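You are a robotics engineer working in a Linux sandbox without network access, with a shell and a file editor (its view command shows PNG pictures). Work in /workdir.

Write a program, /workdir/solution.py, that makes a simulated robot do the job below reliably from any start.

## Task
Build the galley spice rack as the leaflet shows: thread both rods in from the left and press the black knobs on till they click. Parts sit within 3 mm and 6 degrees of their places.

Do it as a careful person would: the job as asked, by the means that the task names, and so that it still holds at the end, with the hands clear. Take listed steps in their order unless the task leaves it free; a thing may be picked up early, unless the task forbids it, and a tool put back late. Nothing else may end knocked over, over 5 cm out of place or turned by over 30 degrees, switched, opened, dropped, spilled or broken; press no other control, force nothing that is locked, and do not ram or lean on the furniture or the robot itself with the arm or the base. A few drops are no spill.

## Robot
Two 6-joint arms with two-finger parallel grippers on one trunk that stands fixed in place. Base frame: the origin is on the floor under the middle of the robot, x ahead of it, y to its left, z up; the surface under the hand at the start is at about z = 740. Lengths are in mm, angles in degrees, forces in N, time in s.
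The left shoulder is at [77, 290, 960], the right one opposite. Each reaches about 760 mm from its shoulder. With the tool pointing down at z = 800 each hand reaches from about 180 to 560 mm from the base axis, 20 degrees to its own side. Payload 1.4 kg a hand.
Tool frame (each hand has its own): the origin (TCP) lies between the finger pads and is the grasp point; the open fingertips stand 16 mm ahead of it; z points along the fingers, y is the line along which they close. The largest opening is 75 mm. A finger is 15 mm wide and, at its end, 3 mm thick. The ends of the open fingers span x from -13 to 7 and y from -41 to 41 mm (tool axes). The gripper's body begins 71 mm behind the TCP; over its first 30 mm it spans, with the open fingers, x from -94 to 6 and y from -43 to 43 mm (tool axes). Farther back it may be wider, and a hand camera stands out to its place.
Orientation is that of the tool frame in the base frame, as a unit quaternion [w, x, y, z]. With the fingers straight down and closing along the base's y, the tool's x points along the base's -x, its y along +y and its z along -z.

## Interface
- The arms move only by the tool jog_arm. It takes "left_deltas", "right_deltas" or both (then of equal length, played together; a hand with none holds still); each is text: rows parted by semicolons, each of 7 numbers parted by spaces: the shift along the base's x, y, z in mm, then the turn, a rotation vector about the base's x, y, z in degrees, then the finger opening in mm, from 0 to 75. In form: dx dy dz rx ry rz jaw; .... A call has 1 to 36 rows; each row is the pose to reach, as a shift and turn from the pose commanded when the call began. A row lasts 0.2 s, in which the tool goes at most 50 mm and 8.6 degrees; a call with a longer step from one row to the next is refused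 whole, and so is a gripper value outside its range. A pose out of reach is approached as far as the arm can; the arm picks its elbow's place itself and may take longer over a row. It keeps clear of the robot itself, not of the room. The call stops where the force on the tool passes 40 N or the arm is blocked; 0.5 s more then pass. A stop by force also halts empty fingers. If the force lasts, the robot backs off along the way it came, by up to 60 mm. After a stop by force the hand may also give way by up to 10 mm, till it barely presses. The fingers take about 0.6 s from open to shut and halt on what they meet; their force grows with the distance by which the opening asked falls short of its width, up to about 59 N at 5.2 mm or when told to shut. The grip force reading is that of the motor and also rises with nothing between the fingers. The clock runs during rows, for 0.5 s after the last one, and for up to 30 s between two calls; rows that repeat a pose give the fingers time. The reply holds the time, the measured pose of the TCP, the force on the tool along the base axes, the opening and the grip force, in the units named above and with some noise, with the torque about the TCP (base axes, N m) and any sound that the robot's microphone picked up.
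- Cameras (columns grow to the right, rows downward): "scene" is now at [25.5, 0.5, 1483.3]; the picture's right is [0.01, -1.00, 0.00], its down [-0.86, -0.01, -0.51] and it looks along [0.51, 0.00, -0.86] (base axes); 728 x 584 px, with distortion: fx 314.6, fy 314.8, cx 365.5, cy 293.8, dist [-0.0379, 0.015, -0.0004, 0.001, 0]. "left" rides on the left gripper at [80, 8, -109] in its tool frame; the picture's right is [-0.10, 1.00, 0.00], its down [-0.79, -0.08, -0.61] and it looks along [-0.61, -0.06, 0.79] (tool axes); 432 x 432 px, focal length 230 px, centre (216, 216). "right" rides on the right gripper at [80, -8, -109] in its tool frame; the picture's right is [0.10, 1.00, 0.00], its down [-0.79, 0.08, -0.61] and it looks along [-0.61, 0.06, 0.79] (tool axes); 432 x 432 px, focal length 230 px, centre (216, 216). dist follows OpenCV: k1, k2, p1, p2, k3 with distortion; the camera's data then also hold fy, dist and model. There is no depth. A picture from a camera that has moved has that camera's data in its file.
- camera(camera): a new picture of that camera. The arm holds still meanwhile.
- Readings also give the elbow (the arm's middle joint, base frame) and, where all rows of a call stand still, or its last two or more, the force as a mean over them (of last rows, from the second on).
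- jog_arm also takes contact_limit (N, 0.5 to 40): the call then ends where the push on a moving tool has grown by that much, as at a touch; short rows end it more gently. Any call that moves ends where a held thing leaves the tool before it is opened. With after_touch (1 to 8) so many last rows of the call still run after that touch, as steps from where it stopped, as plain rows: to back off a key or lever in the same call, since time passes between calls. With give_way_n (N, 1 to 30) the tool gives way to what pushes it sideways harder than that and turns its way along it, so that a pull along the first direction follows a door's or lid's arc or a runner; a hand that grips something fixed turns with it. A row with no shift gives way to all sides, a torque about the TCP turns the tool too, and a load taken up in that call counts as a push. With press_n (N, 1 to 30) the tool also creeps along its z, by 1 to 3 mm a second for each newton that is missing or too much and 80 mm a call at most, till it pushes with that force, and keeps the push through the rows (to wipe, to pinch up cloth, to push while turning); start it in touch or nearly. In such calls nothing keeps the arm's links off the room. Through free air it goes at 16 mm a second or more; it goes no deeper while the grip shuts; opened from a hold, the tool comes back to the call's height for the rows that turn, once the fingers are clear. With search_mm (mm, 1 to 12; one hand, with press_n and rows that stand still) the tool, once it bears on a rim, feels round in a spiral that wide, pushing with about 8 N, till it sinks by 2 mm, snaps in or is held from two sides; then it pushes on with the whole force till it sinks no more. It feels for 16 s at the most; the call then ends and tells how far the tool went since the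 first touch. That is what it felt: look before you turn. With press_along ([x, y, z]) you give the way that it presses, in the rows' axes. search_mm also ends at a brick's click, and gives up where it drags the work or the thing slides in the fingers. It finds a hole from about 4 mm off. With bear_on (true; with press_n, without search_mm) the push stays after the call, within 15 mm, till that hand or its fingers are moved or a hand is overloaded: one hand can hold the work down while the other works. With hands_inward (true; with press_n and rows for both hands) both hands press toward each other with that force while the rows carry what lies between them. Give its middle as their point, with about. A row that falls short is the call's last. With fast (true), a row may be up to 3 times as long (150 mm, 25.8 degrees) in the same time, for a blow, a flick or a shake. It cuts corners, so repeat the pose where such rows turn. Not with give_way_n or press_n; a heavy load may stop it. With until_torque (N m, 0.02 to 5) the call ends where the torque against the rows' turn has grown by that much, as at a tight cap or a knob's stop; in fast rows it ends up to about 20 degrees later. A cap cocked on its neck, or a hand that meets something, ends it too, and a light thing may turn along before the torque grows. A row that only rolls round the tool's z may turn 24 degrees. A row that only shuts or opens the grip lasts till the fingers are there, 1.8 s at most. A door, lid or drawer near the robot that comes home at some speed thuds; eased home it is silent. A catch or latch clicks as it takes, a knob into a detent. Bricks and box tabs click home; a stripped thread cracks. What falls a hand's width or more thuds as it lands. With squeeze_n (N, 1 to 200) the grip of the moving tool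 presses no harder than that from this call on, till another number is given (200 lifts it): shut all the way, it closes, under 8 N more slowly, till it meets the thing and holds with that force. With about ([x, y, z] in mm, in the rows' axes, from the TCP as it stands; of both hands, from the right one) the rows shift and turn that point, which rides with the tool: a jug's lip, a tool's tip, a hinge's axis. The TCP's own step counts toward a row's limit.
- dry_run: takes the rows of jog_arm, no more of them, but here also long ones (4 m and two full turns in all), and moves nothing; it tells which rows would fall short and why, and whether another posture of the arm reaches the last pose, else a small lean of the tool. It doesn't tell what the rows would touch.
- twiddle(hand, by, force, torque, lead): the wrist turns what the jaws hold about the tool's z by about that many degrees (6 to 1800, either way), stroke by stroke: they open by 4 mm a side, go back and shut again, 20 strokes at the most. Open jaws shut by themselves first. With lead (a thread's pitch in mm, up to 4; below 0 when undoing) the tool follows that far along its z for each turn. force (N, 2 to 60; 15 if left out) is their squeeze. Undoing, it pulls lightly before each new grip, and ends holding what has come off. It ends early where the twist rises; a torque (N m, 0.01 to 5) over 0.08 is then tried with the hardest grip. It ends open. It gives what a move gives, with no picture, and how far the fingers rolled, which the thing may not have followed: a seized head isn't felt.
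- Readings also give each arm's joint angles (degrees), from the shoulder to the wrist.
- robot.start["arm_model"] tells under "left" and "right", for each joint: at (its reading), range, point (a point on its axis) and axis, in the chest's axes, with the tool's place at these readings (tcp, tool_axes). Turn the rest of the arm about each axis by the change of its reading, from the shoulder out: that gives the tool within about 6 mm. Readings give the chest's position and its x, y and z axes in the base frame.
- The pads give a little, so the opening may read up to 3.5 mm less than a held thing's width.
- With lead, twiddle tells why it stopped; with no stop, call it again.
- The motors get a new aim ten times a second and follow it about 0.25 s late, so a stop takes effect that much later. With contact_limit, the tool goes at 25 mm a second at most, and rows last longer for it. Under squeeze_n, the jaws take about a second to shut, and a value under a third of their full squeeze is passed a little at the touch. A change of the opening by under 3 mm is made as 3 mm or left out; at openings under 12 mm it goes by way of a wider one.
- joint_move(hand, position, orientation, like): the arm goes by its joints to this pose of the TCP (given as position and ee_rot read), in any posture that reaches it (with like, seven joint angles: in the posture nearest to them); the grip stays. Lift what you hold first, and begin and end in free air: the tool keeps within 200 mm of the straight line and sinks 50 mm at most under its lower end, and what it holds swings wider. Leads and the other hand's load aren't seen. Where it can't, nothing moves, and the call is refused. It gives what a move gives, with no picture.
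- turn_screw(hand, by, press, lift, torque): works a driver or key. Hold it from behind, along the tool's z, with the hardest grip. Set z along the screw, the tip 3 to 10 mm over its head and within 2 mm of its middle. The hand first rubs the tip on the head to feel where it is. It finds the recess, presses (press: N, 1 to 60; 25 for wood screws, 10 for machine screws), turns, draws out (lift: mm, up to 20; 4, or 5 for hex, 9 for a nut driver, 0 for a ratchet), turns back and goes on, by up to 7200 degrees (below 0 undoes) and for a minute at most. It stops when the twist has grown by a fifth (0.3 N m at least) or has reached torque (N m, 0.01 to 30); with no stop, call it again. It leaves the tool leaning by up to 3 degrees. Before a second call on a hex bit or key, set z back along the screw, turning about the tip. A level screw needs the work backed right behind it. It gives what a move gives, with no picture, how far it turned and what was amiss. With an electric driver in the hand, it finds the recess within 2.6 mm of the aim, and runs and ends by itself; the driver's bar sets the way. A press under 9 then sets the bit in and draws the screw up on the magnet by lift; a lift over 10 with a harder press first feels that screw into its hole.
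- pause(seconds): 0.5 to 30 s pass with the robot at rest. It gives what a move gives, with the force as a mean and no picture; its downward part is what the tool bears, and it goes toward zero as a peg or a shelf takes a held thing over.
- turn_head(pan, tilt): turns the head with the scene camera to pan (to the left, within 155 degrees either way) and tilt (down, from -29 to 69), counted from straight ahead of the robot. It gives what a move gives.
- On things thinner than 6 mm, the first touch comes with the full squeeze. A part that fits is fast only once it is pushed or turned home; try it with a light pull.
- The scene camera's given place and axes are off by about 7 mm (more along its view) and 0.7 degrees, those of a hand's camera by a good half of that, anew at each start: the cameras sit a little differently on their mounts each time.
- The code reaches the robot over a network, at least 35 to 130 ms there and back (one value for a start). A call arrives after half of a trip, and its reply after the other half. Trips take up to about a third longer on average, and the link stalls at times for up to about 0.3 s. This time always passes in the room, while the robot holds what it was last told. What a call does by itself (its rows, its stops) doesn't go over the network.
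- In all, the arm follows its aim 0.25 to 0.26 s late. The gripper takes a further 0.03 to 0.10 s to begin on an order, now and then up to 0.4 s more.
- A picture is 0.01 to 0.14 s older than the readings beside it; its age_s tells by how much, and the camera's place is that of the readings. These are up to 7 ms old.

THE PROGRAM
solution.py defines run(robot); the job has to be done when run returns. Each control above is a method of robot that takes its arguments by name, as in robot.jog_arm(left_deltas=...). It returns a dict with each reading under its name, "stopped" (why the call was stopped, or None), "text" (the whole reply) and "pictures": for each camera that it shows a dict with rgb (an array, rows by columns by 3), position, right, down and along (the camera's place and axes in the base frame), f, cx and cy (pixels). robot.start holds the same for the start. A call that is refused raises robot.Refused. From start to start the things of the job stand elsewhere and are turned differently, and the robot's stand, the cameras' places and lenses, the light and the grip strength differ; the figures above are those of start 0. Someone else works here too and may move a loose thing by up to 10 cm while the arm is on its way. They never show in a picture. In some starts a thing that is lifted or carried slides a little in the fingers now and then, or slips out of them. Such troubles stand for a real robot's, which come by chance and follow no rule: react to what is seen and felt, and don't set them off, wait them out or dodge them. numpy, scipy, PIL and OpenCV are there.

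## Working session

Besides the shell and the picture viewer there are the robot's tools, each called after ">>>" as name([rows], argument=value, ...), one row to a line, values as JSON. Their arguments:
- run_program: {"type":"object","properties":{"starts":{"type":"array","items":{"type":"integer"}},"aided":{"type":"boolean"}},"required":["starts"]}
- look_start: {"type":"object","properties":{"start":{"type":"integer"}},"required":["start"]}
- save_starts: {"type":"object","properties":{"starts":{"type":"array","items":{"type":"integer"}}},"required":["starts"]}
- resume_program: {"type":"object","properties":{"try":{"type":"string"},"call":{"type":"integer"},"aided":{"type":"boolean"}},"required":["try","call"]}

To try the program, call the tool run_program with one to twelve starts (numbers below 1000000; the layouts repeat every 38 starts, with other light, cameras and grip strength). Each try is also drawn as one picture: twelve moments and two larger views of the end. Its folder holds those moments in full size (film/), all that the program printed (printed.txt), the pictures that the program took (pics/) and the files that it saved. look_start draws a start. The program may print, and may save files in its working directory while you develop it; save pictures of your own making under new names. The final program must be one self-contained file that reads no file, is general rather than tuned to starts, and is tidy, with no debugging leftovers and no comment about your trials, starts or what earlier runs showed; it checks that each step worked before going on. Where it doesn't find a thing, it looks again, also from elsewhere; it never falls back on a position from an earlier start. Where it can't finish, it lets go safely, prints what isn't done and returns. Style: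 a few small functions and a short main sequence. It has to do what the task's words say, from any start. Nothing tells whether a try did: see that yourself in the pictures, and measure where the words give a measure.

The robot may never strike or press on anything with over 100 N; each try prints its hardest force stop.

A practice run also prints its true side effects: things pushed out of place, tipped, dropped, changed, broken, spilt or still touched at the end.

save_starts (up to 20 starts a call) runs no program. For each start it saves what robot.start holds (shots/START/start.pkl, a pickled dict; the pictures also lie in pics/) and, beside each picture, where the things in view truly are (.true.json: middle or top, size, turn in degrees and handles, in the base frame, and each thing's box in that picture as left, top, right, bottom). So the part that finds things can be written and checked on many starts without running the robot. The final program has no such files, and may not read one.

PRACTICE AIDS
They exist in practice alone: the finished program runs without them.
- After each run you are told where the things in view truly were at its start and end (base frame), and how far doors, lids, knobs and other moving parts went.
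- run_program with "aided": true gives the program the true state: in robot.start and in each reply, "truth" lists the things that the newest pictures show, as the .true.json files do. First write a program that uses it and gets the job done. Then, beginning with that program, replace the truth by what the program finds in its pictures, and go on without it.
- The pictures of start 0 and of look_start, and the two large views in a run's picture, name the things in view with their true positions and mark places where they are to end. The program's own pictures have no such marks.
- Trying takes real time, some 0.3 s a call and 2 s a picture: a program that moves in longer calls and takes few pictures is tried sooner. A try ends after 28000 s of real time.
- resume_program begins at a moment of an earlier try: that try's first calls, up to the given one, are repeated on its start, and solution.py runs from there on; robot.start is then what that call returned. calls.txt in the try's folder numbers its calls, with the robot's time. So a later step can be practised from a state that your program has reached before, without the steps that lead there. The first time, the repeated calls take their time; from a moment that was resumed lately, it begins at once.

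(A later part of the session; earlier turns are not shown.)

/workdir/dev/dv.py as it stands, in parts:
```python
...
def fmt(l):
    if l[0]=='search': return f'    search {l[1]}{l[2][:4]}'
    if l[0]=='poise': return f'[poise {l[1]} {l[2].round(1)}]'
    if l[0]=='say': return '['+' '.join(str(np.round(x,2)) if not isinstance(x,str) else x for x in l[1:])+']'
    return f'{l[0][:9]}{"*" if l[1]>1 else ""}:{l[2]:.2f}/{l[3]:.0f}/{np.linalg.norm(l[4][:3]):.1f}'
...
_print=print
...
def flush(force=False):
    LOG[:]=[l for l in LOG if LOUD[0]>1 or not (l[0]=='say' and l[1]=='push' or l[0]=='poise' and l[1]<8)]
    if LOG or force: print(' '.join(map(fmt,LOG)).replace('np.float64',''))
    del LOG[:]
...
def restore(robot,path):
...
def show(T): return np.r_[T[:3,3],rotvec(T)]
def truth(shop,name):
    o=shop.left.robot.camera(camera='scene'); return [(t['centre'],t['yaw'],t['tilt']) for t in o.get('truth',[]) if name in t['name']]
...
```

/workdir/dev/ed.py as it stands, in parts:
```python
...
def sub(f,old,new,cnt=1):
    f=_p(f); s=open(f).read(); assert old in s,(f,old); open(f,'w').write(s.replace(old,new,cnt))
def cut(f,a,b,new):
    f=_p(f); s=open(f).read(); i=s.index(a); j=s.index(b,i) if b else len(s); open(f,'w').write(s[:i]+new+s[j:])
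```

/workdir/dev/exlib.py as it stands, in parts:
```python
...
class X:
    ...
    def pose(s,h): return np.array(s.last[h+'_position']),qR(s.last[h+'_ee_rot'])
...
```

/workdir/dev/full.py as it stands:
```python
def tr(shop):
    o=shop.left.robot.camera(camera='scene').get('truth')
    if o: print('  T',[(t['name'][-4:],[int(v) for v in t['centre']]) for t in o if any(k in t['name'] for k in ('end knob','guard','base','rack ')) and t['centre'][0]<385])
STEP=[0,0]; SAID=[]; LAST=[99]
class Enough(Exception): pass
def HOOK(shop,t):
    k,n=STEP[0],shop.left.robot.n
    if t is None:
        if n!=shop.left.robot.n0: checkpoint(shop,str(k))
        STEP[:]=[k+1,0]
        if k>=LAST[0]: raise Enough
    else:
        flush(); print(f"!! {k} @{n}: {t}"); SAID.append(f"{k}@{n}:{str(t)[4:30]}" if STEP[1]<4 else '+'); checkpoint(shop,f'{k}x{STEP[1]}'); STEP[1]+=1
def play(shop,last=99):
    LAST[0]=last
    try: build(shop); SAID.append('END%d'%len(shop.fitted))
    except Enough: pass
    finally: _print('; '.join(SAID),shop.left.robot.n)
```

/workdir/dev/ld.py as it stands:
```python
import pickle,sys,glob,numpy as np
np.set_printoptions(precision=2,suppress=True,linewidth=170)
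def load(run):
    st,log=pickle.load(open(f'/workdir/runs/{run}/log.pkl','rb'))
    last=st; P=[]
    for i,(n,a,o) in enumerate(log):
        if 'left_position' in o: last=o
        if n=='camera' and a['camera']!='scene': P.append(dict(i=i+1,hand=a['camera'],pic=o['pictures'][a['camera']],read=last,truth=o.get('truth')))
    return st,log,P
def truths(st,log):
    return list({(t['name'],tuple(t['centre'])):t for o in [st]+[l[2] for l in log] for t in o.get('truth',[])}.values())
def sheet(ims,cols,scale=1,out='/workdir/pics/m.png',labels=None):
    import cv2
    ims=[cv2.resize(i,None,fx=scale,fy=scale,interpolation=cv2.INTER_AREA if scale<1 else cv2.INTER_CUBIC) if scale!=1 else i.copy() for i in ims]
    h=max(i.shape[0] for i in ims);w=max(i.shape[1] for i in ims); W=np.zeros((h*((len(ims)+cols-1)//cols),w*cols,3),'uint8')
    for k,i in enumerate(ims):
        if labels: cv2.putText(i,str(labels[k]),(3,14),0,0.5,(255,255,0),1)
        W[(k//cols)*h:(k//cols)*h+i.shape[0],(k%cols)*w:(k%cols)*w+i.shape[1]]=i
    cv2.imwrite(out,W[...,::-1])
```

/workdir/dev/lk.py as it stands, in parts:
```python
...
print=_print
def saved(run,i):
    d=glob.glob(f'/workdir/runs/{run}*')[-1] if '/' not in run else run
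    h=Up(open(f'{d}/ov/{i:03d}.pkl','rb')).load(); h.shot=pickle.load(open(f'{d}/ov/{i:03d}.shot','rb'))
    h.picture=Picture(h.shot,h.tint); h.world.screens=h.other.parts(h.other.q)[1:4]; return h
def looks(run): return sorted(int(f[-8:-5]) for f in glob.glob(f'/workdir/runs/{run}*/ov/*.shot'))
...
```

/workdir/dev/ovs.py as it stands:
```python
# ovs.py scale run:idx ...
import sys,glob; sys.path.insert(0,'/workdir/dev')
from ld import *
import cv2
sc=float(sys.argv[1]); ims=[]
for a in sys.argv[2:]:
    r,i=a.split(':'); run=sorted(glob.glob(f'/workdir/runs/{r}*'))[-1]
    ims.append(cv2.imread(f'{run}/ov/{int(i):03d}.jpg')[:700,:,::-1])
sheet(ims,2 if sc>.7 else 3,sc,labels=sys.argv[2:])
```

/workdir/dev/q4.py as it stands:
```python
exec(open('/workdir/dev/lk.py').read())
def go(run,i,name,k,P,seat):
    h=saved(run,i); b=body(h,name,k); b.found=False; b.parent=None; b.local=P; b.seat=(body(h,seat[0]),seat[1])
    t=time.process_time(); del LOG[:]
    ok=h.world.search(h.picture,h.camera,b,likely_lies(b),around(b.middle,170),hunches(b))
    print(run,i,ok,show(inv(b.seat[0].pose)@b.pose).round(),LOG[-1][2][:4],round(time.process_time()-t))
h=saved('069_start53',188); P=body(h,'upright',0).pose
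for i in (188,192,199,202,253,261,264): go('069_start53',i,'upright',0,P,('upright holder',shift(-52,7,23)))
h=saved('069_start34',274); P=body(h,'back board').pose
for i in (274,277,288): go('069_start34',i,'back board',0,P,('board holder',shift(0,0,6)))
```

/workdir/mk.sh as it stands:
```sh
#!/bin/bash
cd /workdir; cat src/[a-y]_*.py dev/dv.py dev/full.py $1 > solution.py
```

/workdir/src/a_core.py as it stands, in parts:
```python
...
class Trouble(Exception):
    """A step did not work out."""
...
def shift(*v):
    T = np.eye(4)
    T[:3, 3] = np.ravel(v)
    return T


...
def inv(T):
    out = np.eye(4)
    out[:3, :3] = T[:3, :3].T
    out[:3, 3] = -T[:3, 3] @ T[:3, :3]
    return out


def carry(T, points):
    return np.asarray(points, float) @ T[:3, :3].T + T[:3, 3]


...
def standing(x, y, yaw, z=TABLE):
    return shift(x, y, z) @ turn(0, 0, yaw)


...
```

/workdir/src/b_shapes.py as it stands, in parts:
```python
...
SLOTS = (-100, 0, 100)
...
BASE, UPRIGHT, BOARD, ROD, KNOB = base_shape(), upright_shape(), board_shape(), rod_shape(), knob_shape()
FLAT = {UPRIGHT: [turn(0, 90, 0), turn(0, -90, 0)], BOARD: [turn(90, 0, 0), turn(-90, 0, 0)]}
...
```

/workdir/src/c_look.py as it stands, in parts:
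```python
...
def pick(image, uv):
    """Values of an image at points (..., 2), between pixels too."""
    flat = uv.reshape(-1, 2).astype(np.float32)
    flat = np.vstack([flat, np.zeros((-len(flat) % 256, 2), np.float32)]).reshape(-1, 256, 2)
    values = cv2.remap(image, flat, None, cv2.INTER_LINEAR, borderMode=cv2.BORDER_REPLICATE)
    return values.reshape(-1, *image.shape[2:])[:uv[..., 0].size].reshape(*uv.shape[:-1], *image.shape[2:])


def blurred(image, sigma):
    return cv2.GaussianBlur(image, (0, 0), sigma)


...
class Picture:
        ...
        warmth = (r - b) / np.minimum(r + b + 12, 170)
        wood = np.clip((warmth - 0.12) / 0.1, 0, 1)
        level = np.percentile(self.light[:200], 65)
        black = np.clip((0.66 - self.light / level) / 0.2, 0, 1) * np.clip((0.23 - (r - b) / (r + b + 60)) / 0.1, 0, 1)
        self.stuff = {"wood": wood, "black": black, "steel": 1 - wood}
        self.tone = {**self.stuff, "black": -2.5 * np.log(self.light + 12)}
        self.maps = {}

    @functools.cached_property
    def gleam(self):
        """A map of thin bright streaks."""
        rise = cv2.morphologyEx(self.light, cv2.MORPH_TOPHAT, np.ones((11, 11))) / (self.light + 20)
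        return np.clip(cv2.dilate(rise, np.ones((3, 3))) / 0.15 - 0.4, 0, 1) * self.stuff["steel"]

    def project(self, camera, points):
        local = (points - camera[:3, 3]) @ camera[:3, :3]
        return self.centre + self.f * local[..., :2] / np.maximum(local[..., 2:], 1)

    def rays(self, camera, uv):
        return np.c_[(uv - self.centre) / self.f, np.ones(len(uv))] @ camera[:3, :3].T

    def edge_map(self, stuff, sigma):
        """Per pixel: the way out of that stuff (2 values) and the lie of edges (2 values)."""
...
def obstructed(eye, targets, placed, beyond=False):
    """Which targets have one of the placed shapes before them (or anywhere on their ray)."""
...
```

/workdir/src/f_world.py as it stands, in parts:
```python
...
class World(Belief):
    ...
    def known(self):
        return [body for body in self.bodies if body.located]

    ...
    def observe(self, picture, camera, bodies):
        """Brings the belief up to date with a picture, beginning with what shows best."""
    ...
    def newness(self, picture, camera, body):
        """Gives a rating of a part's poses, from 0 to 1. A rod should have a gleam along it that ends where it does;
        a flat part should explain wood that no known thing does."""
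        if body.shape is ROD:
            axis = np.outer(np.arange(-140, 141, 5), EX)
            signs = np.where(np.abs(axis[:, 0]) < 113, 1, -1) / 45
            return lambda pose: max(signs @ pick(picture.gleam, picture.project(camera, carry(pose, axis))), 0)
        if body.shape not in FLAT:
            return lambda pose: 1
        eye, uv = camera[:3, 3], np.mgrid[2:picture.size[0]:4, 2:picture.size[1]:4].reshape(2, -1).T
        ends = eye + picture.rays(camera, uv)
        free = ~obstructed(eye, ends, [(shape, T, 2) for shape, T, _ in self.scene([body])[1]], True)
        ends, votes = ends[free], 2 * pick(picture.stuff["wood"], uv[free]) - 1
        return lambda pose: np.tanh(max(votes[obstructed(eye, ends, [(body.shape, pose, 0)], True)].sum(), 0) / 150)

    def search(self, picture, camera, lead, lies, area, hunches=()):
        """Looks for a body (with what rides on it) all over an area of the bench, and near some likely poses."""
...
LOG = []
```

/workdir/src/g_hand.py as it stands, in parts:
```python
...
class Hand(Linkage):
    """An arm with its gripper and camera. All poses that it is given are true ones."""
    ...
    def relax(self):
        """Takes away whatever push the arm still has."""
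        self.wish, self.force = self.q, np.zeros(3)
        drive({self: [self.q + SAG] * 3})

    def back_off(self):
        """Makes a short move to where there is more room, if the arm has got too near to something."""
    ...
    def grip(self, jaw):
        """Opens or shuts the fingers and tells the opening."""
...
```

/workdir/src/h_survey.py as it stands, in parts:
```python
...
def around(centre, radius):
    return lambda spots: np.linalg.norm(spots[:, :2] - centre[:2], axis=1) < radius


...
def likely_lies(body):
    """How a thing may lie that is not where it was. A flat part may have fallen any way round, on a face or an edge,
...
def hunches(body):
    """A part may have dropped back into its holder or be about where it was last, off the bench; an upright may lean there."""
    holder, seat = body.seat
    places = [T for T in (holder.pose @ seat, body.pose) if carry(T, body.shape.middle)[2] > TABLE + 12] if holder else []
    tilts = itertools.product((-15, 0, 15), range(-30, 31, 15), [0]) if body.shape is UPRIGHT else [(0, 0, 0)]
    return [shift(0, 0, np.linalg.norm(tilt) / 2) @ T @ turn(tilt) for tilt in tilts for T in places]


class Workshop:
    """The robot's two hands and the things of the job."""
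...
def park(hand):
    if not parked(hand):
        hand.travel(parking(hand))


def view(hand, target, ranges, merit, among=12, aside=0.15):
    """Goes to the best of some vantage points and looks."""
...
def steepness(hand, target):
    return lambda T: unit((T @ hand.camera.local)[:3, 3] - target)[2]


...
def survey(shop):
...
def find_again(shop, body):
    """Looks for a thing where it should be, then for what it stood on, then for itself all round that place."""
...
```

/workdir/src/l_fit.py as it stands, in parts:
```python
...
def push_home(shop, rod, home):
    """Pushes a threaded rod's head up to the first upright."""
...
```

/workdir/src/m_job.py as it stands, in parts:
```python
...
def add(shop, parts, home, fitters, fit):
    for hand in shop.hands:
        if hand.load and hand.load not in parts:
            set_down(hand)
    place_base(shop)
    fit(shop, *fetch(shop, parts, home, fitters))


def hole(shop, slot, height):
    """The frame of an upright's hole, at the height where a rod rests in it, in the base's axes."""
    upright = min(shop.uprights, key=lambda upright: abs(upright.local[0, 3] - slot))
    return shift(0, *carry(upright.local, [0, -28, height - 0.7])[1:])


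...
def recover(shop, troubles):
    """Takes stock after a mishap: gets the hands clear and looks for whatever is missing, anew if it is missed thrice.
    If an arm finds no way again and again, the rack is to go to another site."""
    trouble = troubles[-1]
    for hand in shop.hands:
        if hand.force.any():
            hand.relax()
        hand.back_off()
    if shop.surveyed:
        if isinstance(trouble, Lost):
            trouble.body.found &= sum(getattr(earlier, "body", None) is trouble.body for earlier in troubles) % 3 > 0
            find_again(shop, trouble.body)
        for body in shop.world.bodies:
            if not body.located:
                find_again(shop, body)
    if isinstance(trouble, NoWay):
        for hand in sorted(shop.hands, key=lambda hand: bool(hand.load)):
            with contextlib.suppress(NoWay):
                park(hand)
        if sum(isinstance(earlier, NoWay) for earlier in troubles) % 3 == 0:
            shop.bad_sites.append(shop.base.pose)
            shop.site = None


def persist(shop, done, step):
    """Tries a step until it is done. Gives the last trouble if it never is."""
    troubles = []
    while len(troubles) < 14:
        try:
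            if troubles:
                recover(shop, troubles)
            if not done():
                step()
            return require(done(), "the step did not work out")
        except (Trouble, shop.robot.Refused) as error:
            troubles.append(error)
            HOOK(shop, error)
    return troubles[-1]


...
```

View /workdir/pics/m.png

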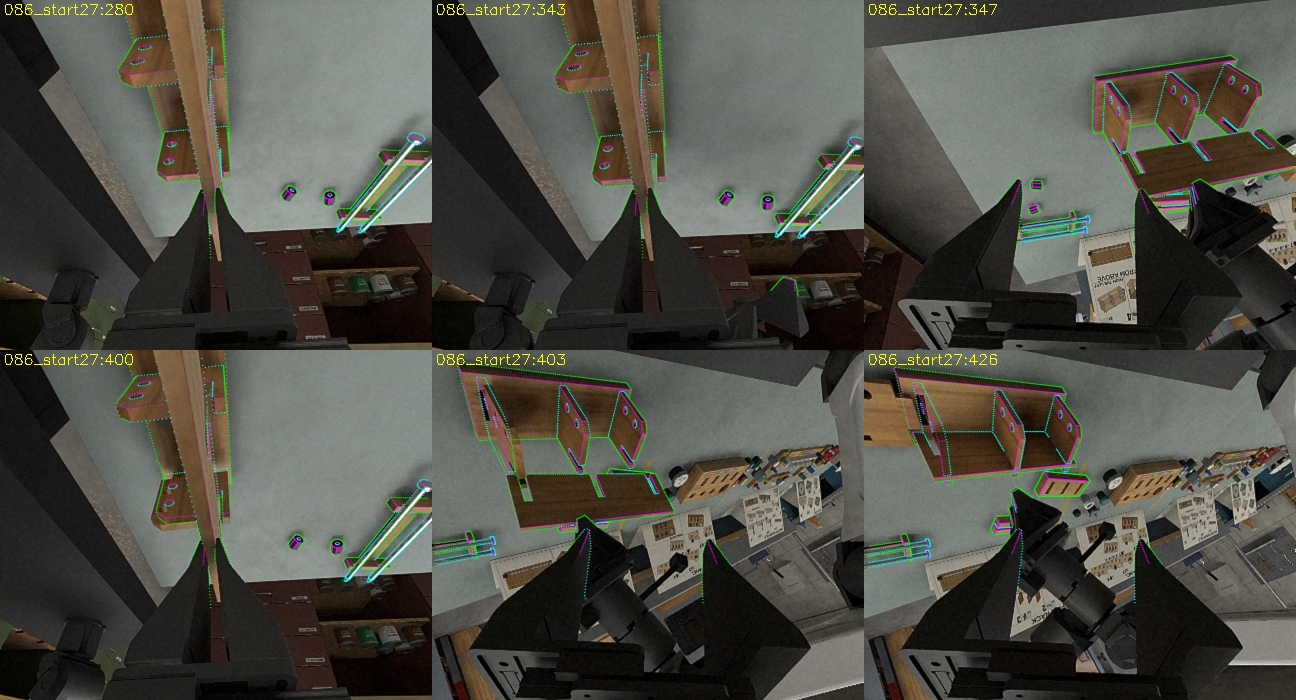

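```bash
cd /workdir; cat > dev/q11.py <<'E'
exec(open('/workdir/dev/lk.py').read())
ims=[]
for run,i in [('086_start24',185),('086_start27',403),('086_start23',68),('086_start25',68),('086_start26',68),('086_start28',68),('086_start29',68),('086_start30',68)]:
    L=looks(run); i=min(L,key=lambda k:abs(k-i)); h=saved(run,i); p=h.picture
    r,g,b=cv2.split(blurred(p.rgb,0.7)); w=p.stuff['wood']>.9
    y=(g-b)/(r+12)
    print(run,i,np.percentile(y[w],[5,25,50,75,90,95,99]).round(2),np.histogram(y[w],np.arange(0,.7,.05))[0])
    m=np.clip(h.shot['rgb']*1.,0,255).astype('uint8').copy(); m[w&(y>.36)]=(255,0,255); m[w&(y>.3)&(y<=.36)]=(0,255,255); ims.append(m[:330])
cv2.imwrite('/workdir/pics/m.png',np.vstack([np.hstack(ims[:4]),np.hstack(ims[4:])])[...,::-1])
E
python3 dev/q11.py
```

```text
086_start24 185 [0.07 0.12 0.18 0.23 0.25 0.27 0.47] [  294  7934  8066  8741 14159  2639   304   221   259   570    48     0     0]
086_start27 403 [0.15 0.2  0.23 0.25 0.27 0.28 0.3 ] [  212   139   549  5226 12747  7361   189    26    10     4     1     0     0]
086_start23 68 [0.07 0.14 0.2  0.25 0.28 0.28 0.32] [ 297 6333 4470 8326 9434 9947  429   83   31   31   22   14    0]
086_start25 69 [0.12 0.17 0.21 0.24 0.26 0.27 0.36] [  183   941  5186 12228 18171  5251   302   320   112    24    11     0     0]
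086_start26 66 [0.05 0.06 0.15 0.19 0.21 0.22 0.25] [ 1089 11491  2136 11952  4265   208     8     1     0     0     0     0     0]
086_start28 69 [0.1  0.18 0.21 0.22 0.24 0.25 0.34] [   68  1071  2783  7266 13357  1016   140   143    93     6     0     0     0]
086_start29 68 [0.13 0.19 0.22 0.23 0.24 0.25 0.26] [   53   434  3128  6512 18804  1280    13     8     4     0     0     0     0]
086_start30 69 [0.12 0.15 0.21 0.24 0.26 0.28 0.42] [   43   557  6952  7989 14639  3727   366   276   563    84     2     0     0]
```

View /workdir/pics/m.png

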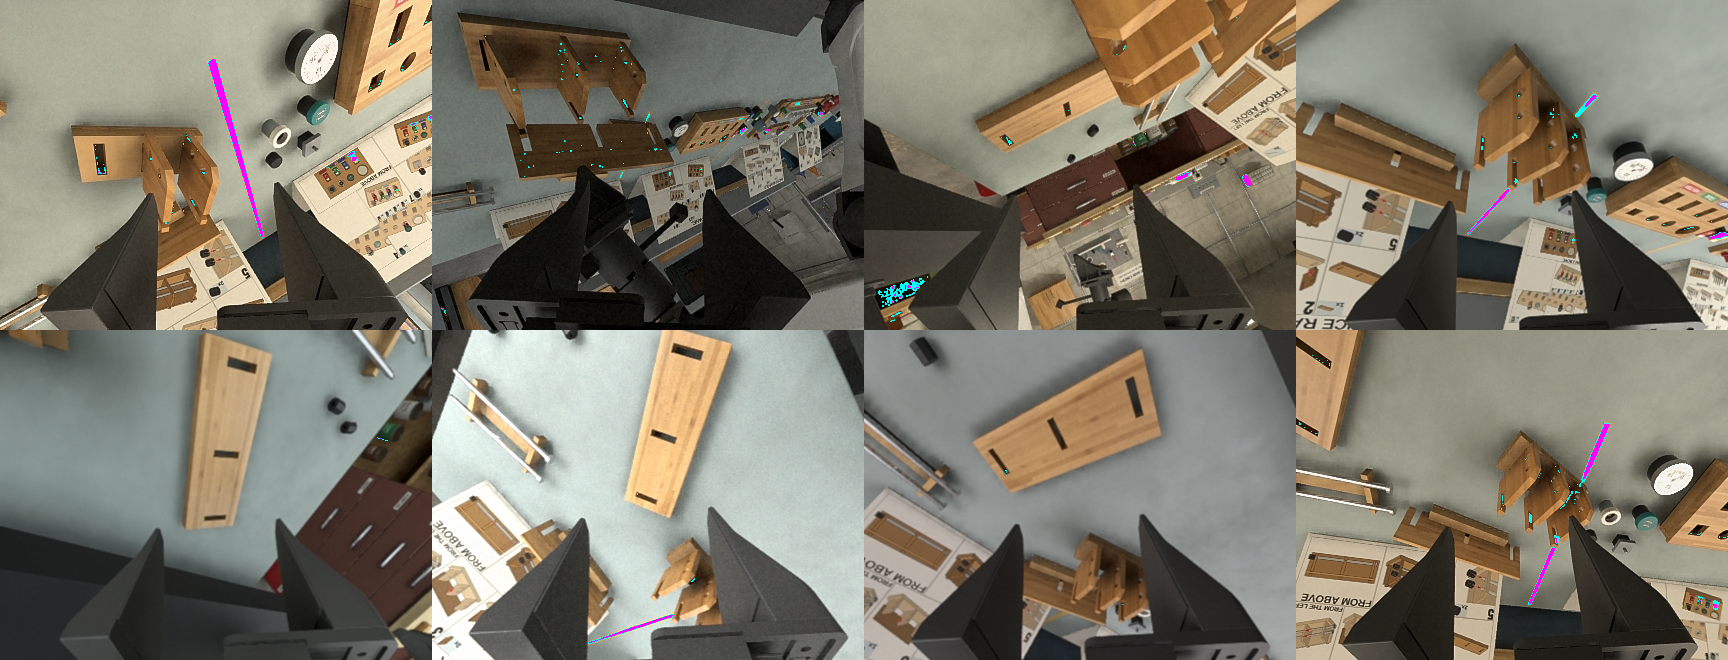

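```bash
cd /workdir; cat > /tmp/p.py <<'E'
exec(open('dev/ed.py').read())
sub('src/c_look.py','''    def project(self, camera, points):''','''    @functools.cached_property
    def timber(self):
        """The map of wood without the yellow tape."""
        r, g, b = cv2.split(blurred(self.rgb, 0.7))
        return self.stuff["wood"] * (cv2.dilate((g - b) / (r + 40), np.ones((5, 5))) < 0.29)

    def project(self, camera, points):''')
sub('src/f_world.py','''2 * pick(picture.stuff["wood"], uv[free]) - 1''','''2 * pick(picture.timber, uv[free]) - 1''')
E
python3 /tmp/p.py; cat dev/ed.py; cat > dev/q12.py <<'E'
exec(open('/workdir/dev/lk.py').read())
def go(run,i):
    h=saved(run,i); b=[b for b in h.world.bodies if not b.located and b.name!='gripper'][0]
    t=time.process_time(); del LOG[:]
    ok=h.world.search(h.picture,h.camera,b,likely_lies(b),around(b.middle,170),hunches(b))
    print(run,i,b.name,ok,show(inv(b.seat[0].pose)@b.pose).round(),LOG[-1][2][:4],round(time.process_time()-t))
go('086_start24',182)
for i in (343,347,400,403):
    h=saved('086_start27',i); del LOG[:]; s=h.world.observe(h.picture,h.camera,[b for b in h.world.known() if b.name!='gripper']); print(i,[fmt(l) for l in LOG if l[0] in('upright','say')])
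E
python3 dev/q12.py | sed 's/np.float64//g'; python3 dev/q4.py | sed 's/np.float64//g'
```

```text
def _p(f): return '/workdir/'+(f if '/' in f else 'src/'+f)
def sub(f,old,new,cnt=1):
    f=_p(f); s=open(f).read(); assert old in s,(f,old); open(f,'w').write(s.replace(old,new,cnt))
def cut(f,a,b,new):
    f=_p(f); s=open(f).read(); i=s.index(a); j=s.index(b,i) if b else len(s); open(f,'w').write(s[:i]+new+s[j:])
086_start24 182 upright True [ 0.  7. 23.  0.  0. -0.] [((0.2), (0.8), 31), ((0.2), (0.8), 30), ((0.2), (0.78), 30), ((0.19), (0.72), 35)] 37
343 ['[nudged 0 999 knob 0.64 0.76 [-2.84 -0.17  0.07 -0.01  0.01 -0.28]]', 'upright:0.72/94/0.4', 'upright:0.80/67/0.4']
347 ['upright:0.69/79/1.4', 'upright:0.83/81/0.4', 'upright:0.75/68/0.4']
400 ['upright:0.65/93/1.6', 'upright:0.20/67/1.3']
403 ['upright:0.83/77/0.6', 'upright:0.81/82/0.1', 'upright:0.18/59/0.1']
069_start53 188 True [-48.   7.  35.  18.  14.  -2.] [((0.51), (0.82), 116), ((0.51), (0.82), 113), ((0.51), (0.81), 123), ((0.5), (0.79), 121)] 29
069_start53 192 True [-49.  11.  34.  18.  14.  -2.] [((0.41), (0.82), 92), ((0.4), (0.78), 97), ((0.39), (0.78), 98), ((0.24), (0.49), 105)] 27
069_start53 199 True [-49.   7.  36.  17.  14.  -2.] [((0.28), (0.78), 62), ((0.11), (0.34), 69), ((0.11), (0.35), 59), ((0.1), (0.32), 62)] 29
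069_start53 202 True [-47.   8.  36.  18.  13.  -2.] [((0.5), (0.75), 137), ((0.5), (0.74), 136), ((0.3), (0.49), 96), ((0.28), (0.42), 130)] 27
069_start53 253 True [-52.   8.  22.   0.  -0.   0.] [((0.61), (0.81), 110), ((0.61), (0.8), 118), ((0.61), (0.81), 111), ((0.6), (0.8), 116)] 27
069_start53 261 True [-52.   8.  23.   0.  -0.  -0.] [((0.32), (0.75), 68), ((0.32), (0.76), 66), ((0.32), (0.75), 66), ((0.32), (0.76), 65)] 25
069_start53 264 False [-55.  35. 117.  18.  26.  15.] [] 25
069_start34 274 True [-8.  0.  4. -0.  0.  5.] [((0.72), (0.79), 155), ((0.72), (0.79), 155), ((0.72), (0.79), 152), ((0.72), (0.79), 152)] 37
069_start34 277 True [-5.  1.  3. -1.  0. -0.] [((0.67), (0.71), 203), ((0.67), (0.71), 206), ((0.67), (0.71), 199), ((0.67), (0.71), 200)] 35
069_start34 288 True [-7.  1.  2. -1.  0. -0.] [((0.7), (0.82), 169), ((0.7), (0.81), 171), ((0.7), (0.81), 170), ((0.7), (0.81), 171)] 35
```

```bash
cd /workdir; cat > dev/q13.py <<'E'
exec(open('/workdir/dev/lk.py').read())
R=[]
for d in sorted(glob.glob('/workdir/runs/08[2-6]_start*'))+sorted(glob.glob('/workdir/runs/07[0-9]_start*')):
    L=sorted(int(f[-8:-5]) for f in glob.glob(d+'/ov/*.shot'))
    if not L or L[0]>10: continue
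    out=[]
    for i in [k for k in L if 80<k<200][::5]:
        try: h=saved(d,i)
        except Exception as e: continue
        p=h.picture; eye=h.camera.pose[:3,3]; uv=np.mgrid[2:432:4,2:300:4].reshape(2,-1).T
        m=obstructed(eye,eye+p.rays(h.camera.pose,uv),[(b.shape,b.pose,-2) for b in h.world.known() if b.shape in FLAT],True)
        w,t=pick(p.stuff['wood'],uv[m]).sum(),pick(p.timber,uv[m]).sum()
        if w>50: out.append(t/w)
    if out: R.append((round(min(out),2),d[-12:]))
print(len(R),sorted(R)[:12])
E
python3 dev/q13.py | sed 's/np.float32//g'
```

```text
Traceback (most recent call last):
  File "/workdir/dev/q13.py", line 12, in <module>
    w,t=pick(p.stuff['wood'],uv[m]).sum(),pick(p.timber,uv[m]).sum()
        ~~~~^^^^^^^^^^^^^^^^^^^^^^^
  File "<string>", line 335, in pick
cv2.error: OpenCV(4.12.0) /io/opencv/modules/imgproc/src/imgwarp.cpp:1703: error: (-215:Assertion failed) !_map1.empty() in function 'remap'
```

```bash
cd /workdir; sed -i 's/^        w,t=pick/        if m.sum()<50: continue\n        w,t=pick/' dev/q13.py; python3 dev/q13.py | sed 's/np.float32//g'
```

```text
42 [((0.95), 's/082_start1'), ((0.96), 's/082_start7'), ((0.99), '/076_start23'), ((0.99), '/085_start21'), ((1.0), '/076_start17'), ((1.0), '/076_start24'), ((1.0), '/076_start26'), ((1.0), '/076_start27'), ((1.0), '/076_start29'), ((1.0), '/076_start30'), ((1.0), '/076_start31'), ((1.0), '/076_start32')]
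```

```bash
cd /workdir; cat > /tmp/p.py <<'E'
exec(open('dev/ed.py').read())
cut('m_job.py','def hole(shop','def persist(','''def add_upright(shop):
    """Into the first free slot from the right."""
    x = next(x for x in SLOTS[::-1] if all(abs(part.local[0, 3] - x) > 50 for part in shop.fitted))
    add(shop, shop.uprights, shift(x, 0.7, 18), shop.hands, fit_upright)


def add_board(shop):
    while len(shop.fitted) < 3:
        add_upright(shop)
    add(shop, [shop.board], shift(0, 28, 18), shop.hands, fit_board)


def hole(shop, slot, height):
    """The frame of an upright's hole, at the height where a rod rests in it, in the base's axes."""
    upright = min(shop.uprights, key=lambda upright: abs(upright.local[0, 3] - slot))
    return shift(0, *carry(upright.local, [0, -28, height - 0.7])[1:])


def steps(shop):
    """What is to be done, in the leaflet's order: a name, whether it is done, and how to do it."""
    def has(count):
        return lambda: len(shop.fitted) >= count
    yield "find the parts", lambda: shop.surveyed, lambda: survey(shop)
    for k in range(3):
        yield "set an upright", has(1 + k), lambda: add_upright(shop)
    yield "slide in the back board", has(4), lambda: add_board(shop)
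    for k, z in enumerate((28, 60)):
        yield "thread a rod", has(5 + k), lambda: add(shop, shop.rods, shift(4, 0, 0) @ hole(shop, -100, z), [shop.left], fit_rod)
        yield ("push the rod home", lambda: shop.fitted[4 + k].local[0, 3] > 2,
               lambda: push_home(shop, shop.fitted[4 + k], shift(4, 0, 0) @ hole(shop, -100, z)))
    for k, z in enumerate((28, 60)):
        yield "press a knob on", has(7 + k), lambda: add(shop, shop.knobs, hole(shop, 100, z) @ standing(116, 0, 180, 0), [shop.right], fit_knob)


def check_uprights(shop, eye):
    """Looks for any upright that the back board has drawn out of its slot."""
    middle = carry(shop.base.pose, [0, 0, 50])
    seen = view(eye, middle, (260, 340), lambda T: -steepness(eye, middle)(T))
    park(eye)
    for upright in shop.fitted:
        if not seen.get(upright):
            find_again(shop, upright)


def take_stock(shop, troubles):
    """Looks for whatever is missing, anew if it is missed thrice. What has come off the rack is to be fitted again."""
    if isinstance(lost := troubles[-1], Lost):
        lost.body.found &= sum(getattr(earlier, "body", None) is lost.body for earlier in troubles) % 3 > 0
        find_again(shop, lost.body)
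    for body in shop.world.bodies:
        if not body.located:
            find_again(shop, body)
    if isinstance(lost, Jam) and shop.board.parent in shop.hands:
        check_uprights(shop, shop.board.parent.other)
    shop.fitted = [part for part in shop.fitted if part.parent is shop.base]


def recover(shop, troubles):
    """Gets the hands clear after a mishap and takes stock. If an arm finds no way again and again, the rack is to go to another site."""
    for hand in shop.hands:
        if hand.force.any():
            hand.relax()
        hand.back_off()
    if shop.surveyed:
        take_stock(shop, troubles)
    if isinstance(troubles[-1], NoWay):
        for hand in sorted(shop.hands, key=lambda hand: bool(hand.load)):
            with contextlib.suppress(NoWay):
                park(hand)
        if sum(isinstance(earlier, NoWay) for earlier in troubles) % 3 == 0:
            shop.bad_sites.append(shop.base.pose)
            shop.site = None


''')
sub('m_job.py','''    if isinstance(lost, Jam) and shop.board.parent in shop.hands:
        check_uprights(shop, shop.board.parent.other)
''','''    if shop.board.parent in shop.hands and not isinstance(trouble, NoWay):
        check_uprights(shop, shop.board.parent.other)
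''')
sub('m_job.py','''    if isinstance(lost := troubles[-1], Lost):
        lost.body.found &= sum(getattr(earlier, "body", None) is lost.body for earlier in troubles) % 3 > 0
        find_again(shop, lost.body)
''','''    trouble = troubles[-1]
    if isinstance(trouble, Lost):
        trouble.body.found &= sum(getattr(earlier, "body", None) is trouble.body for earlier in troubles) % 3 > 0
        find_again(shop, trouble.body)
''')
E
python3 /tmp/p.py
cat > dev/e27.py <<'E'
def main(robot):
    LOUD[:]=[0]; shop=restore(robot,'/workdir/runs/086_start27/ck_4x1.pkl')
    recover(shop,[Trouble('x')]); print('fitted',len(shop.fitted),truth(shop,'rack ')); play(shop,4)
E
./mk.sh dev/e27.py; grep -n "^39[5-9]" runs/086_start27/calls.txt | cut -c1-100
```

```text
395:395 934.0 s jog_arm
396:396 936.6 s jog_arm
397:397 941.8 s jog_arm
398:398 942.1 s dry_run
399:399 943.7 s jog_arm
```

>>> resume_program(try="086_start27", call=397, aided=true)

```text
start 27: the program ran to its end; ended at 1163 s after 38 calls; force stops 0; side effects: sr back is still touched; picture: runs/087_start27/film.png
truly, at the start (base frame, mm): spice rack base middle [405.0, -65.0, 749.0], turned -113.0 degrees; rack upright middle [504.0, 263.0, 797.0], turned -103.0 degrees; rack upright middle [492.0, 213.0, 797.0], turned -103.0 degrees; rack upright middle [481.0, 162.0, 797.0], turned -103.0 degrees; rack back board middle [604.0, 113.0, 788.0], turned -100.0 degrees; guard rail rod middle [579.0, -240.0, 761.0], turned -97.0 degrees; guard rail rod middle [627.0, -246.0, 761.0], turned -97.0 degrees; rail end knob middle [447.0, -237.0, 750.0], turned 68.0 degrees; rail end knob middle [523.0, -256.0, 750.0], turned 102.0 degrees; battery gauge middle [480.0, 390.0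, 759.0], turned -90.0 degrees; switch panel middle [520.0, 585.0, 765.0], turned -90.0 degrees; charging outlet middle [565.0, 400.0, 760.0], turned -90.0 degrees; power outlet middle [565.0, 330.0, 760.0], turned -90.0 degrees; upright holder middle [485.0, 214.0, 751.0], turned -103.0 degrees; dimmer unit middle [640.0, 400.0, 762.0], turned -90.0 degrees
truly, at the end (base frame, mm): spice rack base middle [296.0, 14.0, 749.0], turned -90.0 degrees; rack upright middle [292.0, -43.0, 762.0], turned 14.0 degrees; rack upright middle [297.0, 114.0, 792.0], turned -90.0 degrees; rack upright middle [297.0, 14.0, 792.0], turned -90.0 degrees; rack back board middle [221.0, 368.0, 972.0], turned 179.0 degrees; guard rail rod middle [579.0, -240.0, 761.0], turned -97.0 degrees; guard rail rod middle [627.0, -246.0, 761.0], turned -97.0 degrees; rail end knob middle [447.0, -237.0, 750.0], turned 68.0 degrees; rail end knob middle [523.0, -256.0, 750.0], turned 102.0 degrees; battery gauge middle [480.0, 390.0, 759.0], turned -90.0 degrees; upright holder middle [485.0, 214.0, 751.0], turned -103.0 degrees; rail rest middle [603.0, -241.0, 751.0], turned -97.0 degrees; charging outlet middle [565.0, 400.0, 760.0], turned -90.0 degrees; power outlet middle [565.0, 330.0, 760.0], turned -90.0 degrees; switch panel middle [520.0, 585.0, 765.0], turned -90.0 degrees; back board holder middle [620.0, 109.0, 752.0], turned -104.0 degrees
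s)
    ~~~~~~~~~~^^^^^^^^^^^^^^^^
  File "solution.py", line 2267, in take_stock
    check_uprights(shop, shop.board.parent.other)
    ~~~~~~~~~~~~~~^^^^^^^^^^^^^^^^^^^^^^^^^^^^^^^
  File "solution.py", line 2254, in check_uprights
    find_again(shop, upright)
    ~~~~~~~~~~^^^^^^^^^^^^^^^
  File "solution.py", line 1456, in find_again
    find(hand, thing, thing.middle, 170, likely_lies(thing))
    ~~~~^^^^^^^^^^^^^^^^^^^^^^^^^^^^^^^^^^^^^^^^^^^^^^^^^^^^
  File "solution.py", line 1395, in find
    raise Trouble(f"the {body.name} was not found")
<run_path>.Trouble: the upright was not found
```

```bash
cd /workdir; head -20 runs/087_start27/log.txt | cut -c1-200; ls runs/087_start27/ov/*.jpg | awk -F/ '{print $NF}' | tr '\n' ' '; python3 dev/ovs.py 0.5 $(ls runs/087_start27/ov/*.jpg | head -6 | awk -F/ '{print "087_start27:" substr($NF,1,3)}')
```

```text
    search upright[]
    search upright[]
    search upright[]
    search upright[]
    search upright[]
    search upright[]
    search upright[]
Traceback (most recent call last):
  File "solution.py", line 2405, in run
    try: main(robot)
         ~~~~^^^^^^^
  File "solution.py", line 2429, in main
    recover(shop,[Trouble('x')]); print('fitted',len(shop.fitted),truth(shop,'rack ')); play(shop,4)
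    ~~~~~~~^^^^^^^^^^^^^^^^^^^^^
  File "solution.py", line 2278, in recover
    take_stock(shop, troubles)
    ~~~~~~~~~~^^^^^^^^^^^^^^^^
  File "solution.py", line 2267, in take_stock
    check_uprights(shop, shop.board.parent.other)
    ~~~~~~~~~~~~~~^^^^^^^^^^^^^^^^^^^^^^^^^^^^^^^
400.jpg 407.jpg 410.jpg 413.jpg 417.jpg 420.jpg 423.jpg 426.jpg 429.jpg 432.jpg 435.jpg 
```

View /workdir/pics/m.png

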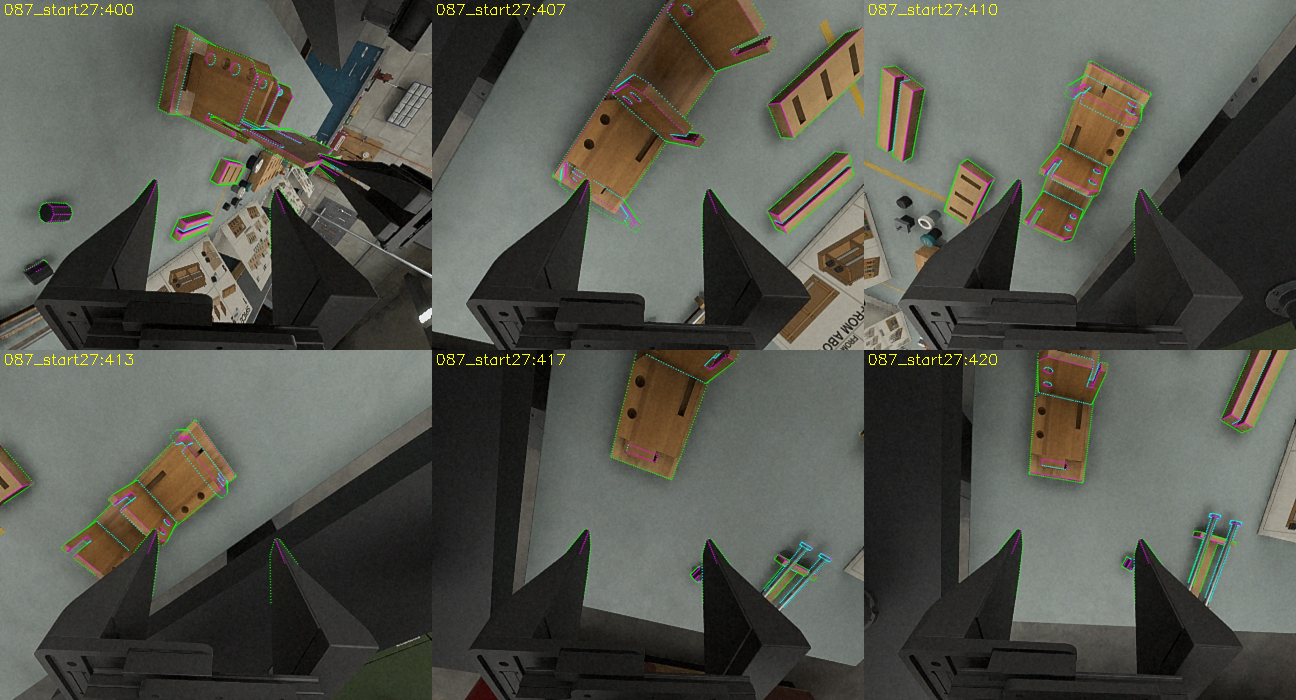

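```bash
cd /workdir; cat > dev/e28.py <<'E'
# stress test: flat parts end up 9..22 mm lower in the fingers than believed
import random
SLID={UPRIGHT:.6,BOARD:1}; TRIED=set(); DZ=[0]
_close_on=close_on
def close_on(hand,part,grip):
    if part.shape not in SLID or id(part) in TRIED or random.random()>SLID[part.shape]:
        TRIED.add(id(part)); return _close_on(hand,part,grip)
    TRIED.add(id(part)); top=part.shape.high[2]-carry(grip.pose,[0,0,16])[2]
    d=min(random.uniform(12,22),top-7); real=hand.grip
    def g(jaw):
        if jaw==0: hand.creep(shift(0,0,d)@hand.pose,3)
        return real(jaw)
    hand.grip=g
    try: _close_on(hand,part,grip)
    finally: del hand.grip
    true=inv(hand.pose)@part.pose
    print('slid',part.name,round(d,1),'overlap',round(top-d,1)); SAID.append('SLID%d'%d)
    part.local=inv(hand.pose)@shift(0,0,d)@part.pose; DZ[0]=d
_creep=Hand.creep
def creep(s,T,step=2.0):
    if DZ[0]: T=shift(0,0,-DZ[0])@T; DZ[0]=0
    return _creep(s,T,step)
Hand.creep=creep
_HOOK=HOOK
def HOOK(shop,t):
    _HOOK(shop,t)
    if STEP[1]>=7: raise Enough
def main(robot):
    LOUD[:]=[0,'say']; shop=Workshop(robot); play(shop,4); print(truth(shop,'rack '))
    _print([t[0][2] for t in truth(shop,'rack ')])
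E
./mk.sh dev/e28.py
```

```text
(no output)
```

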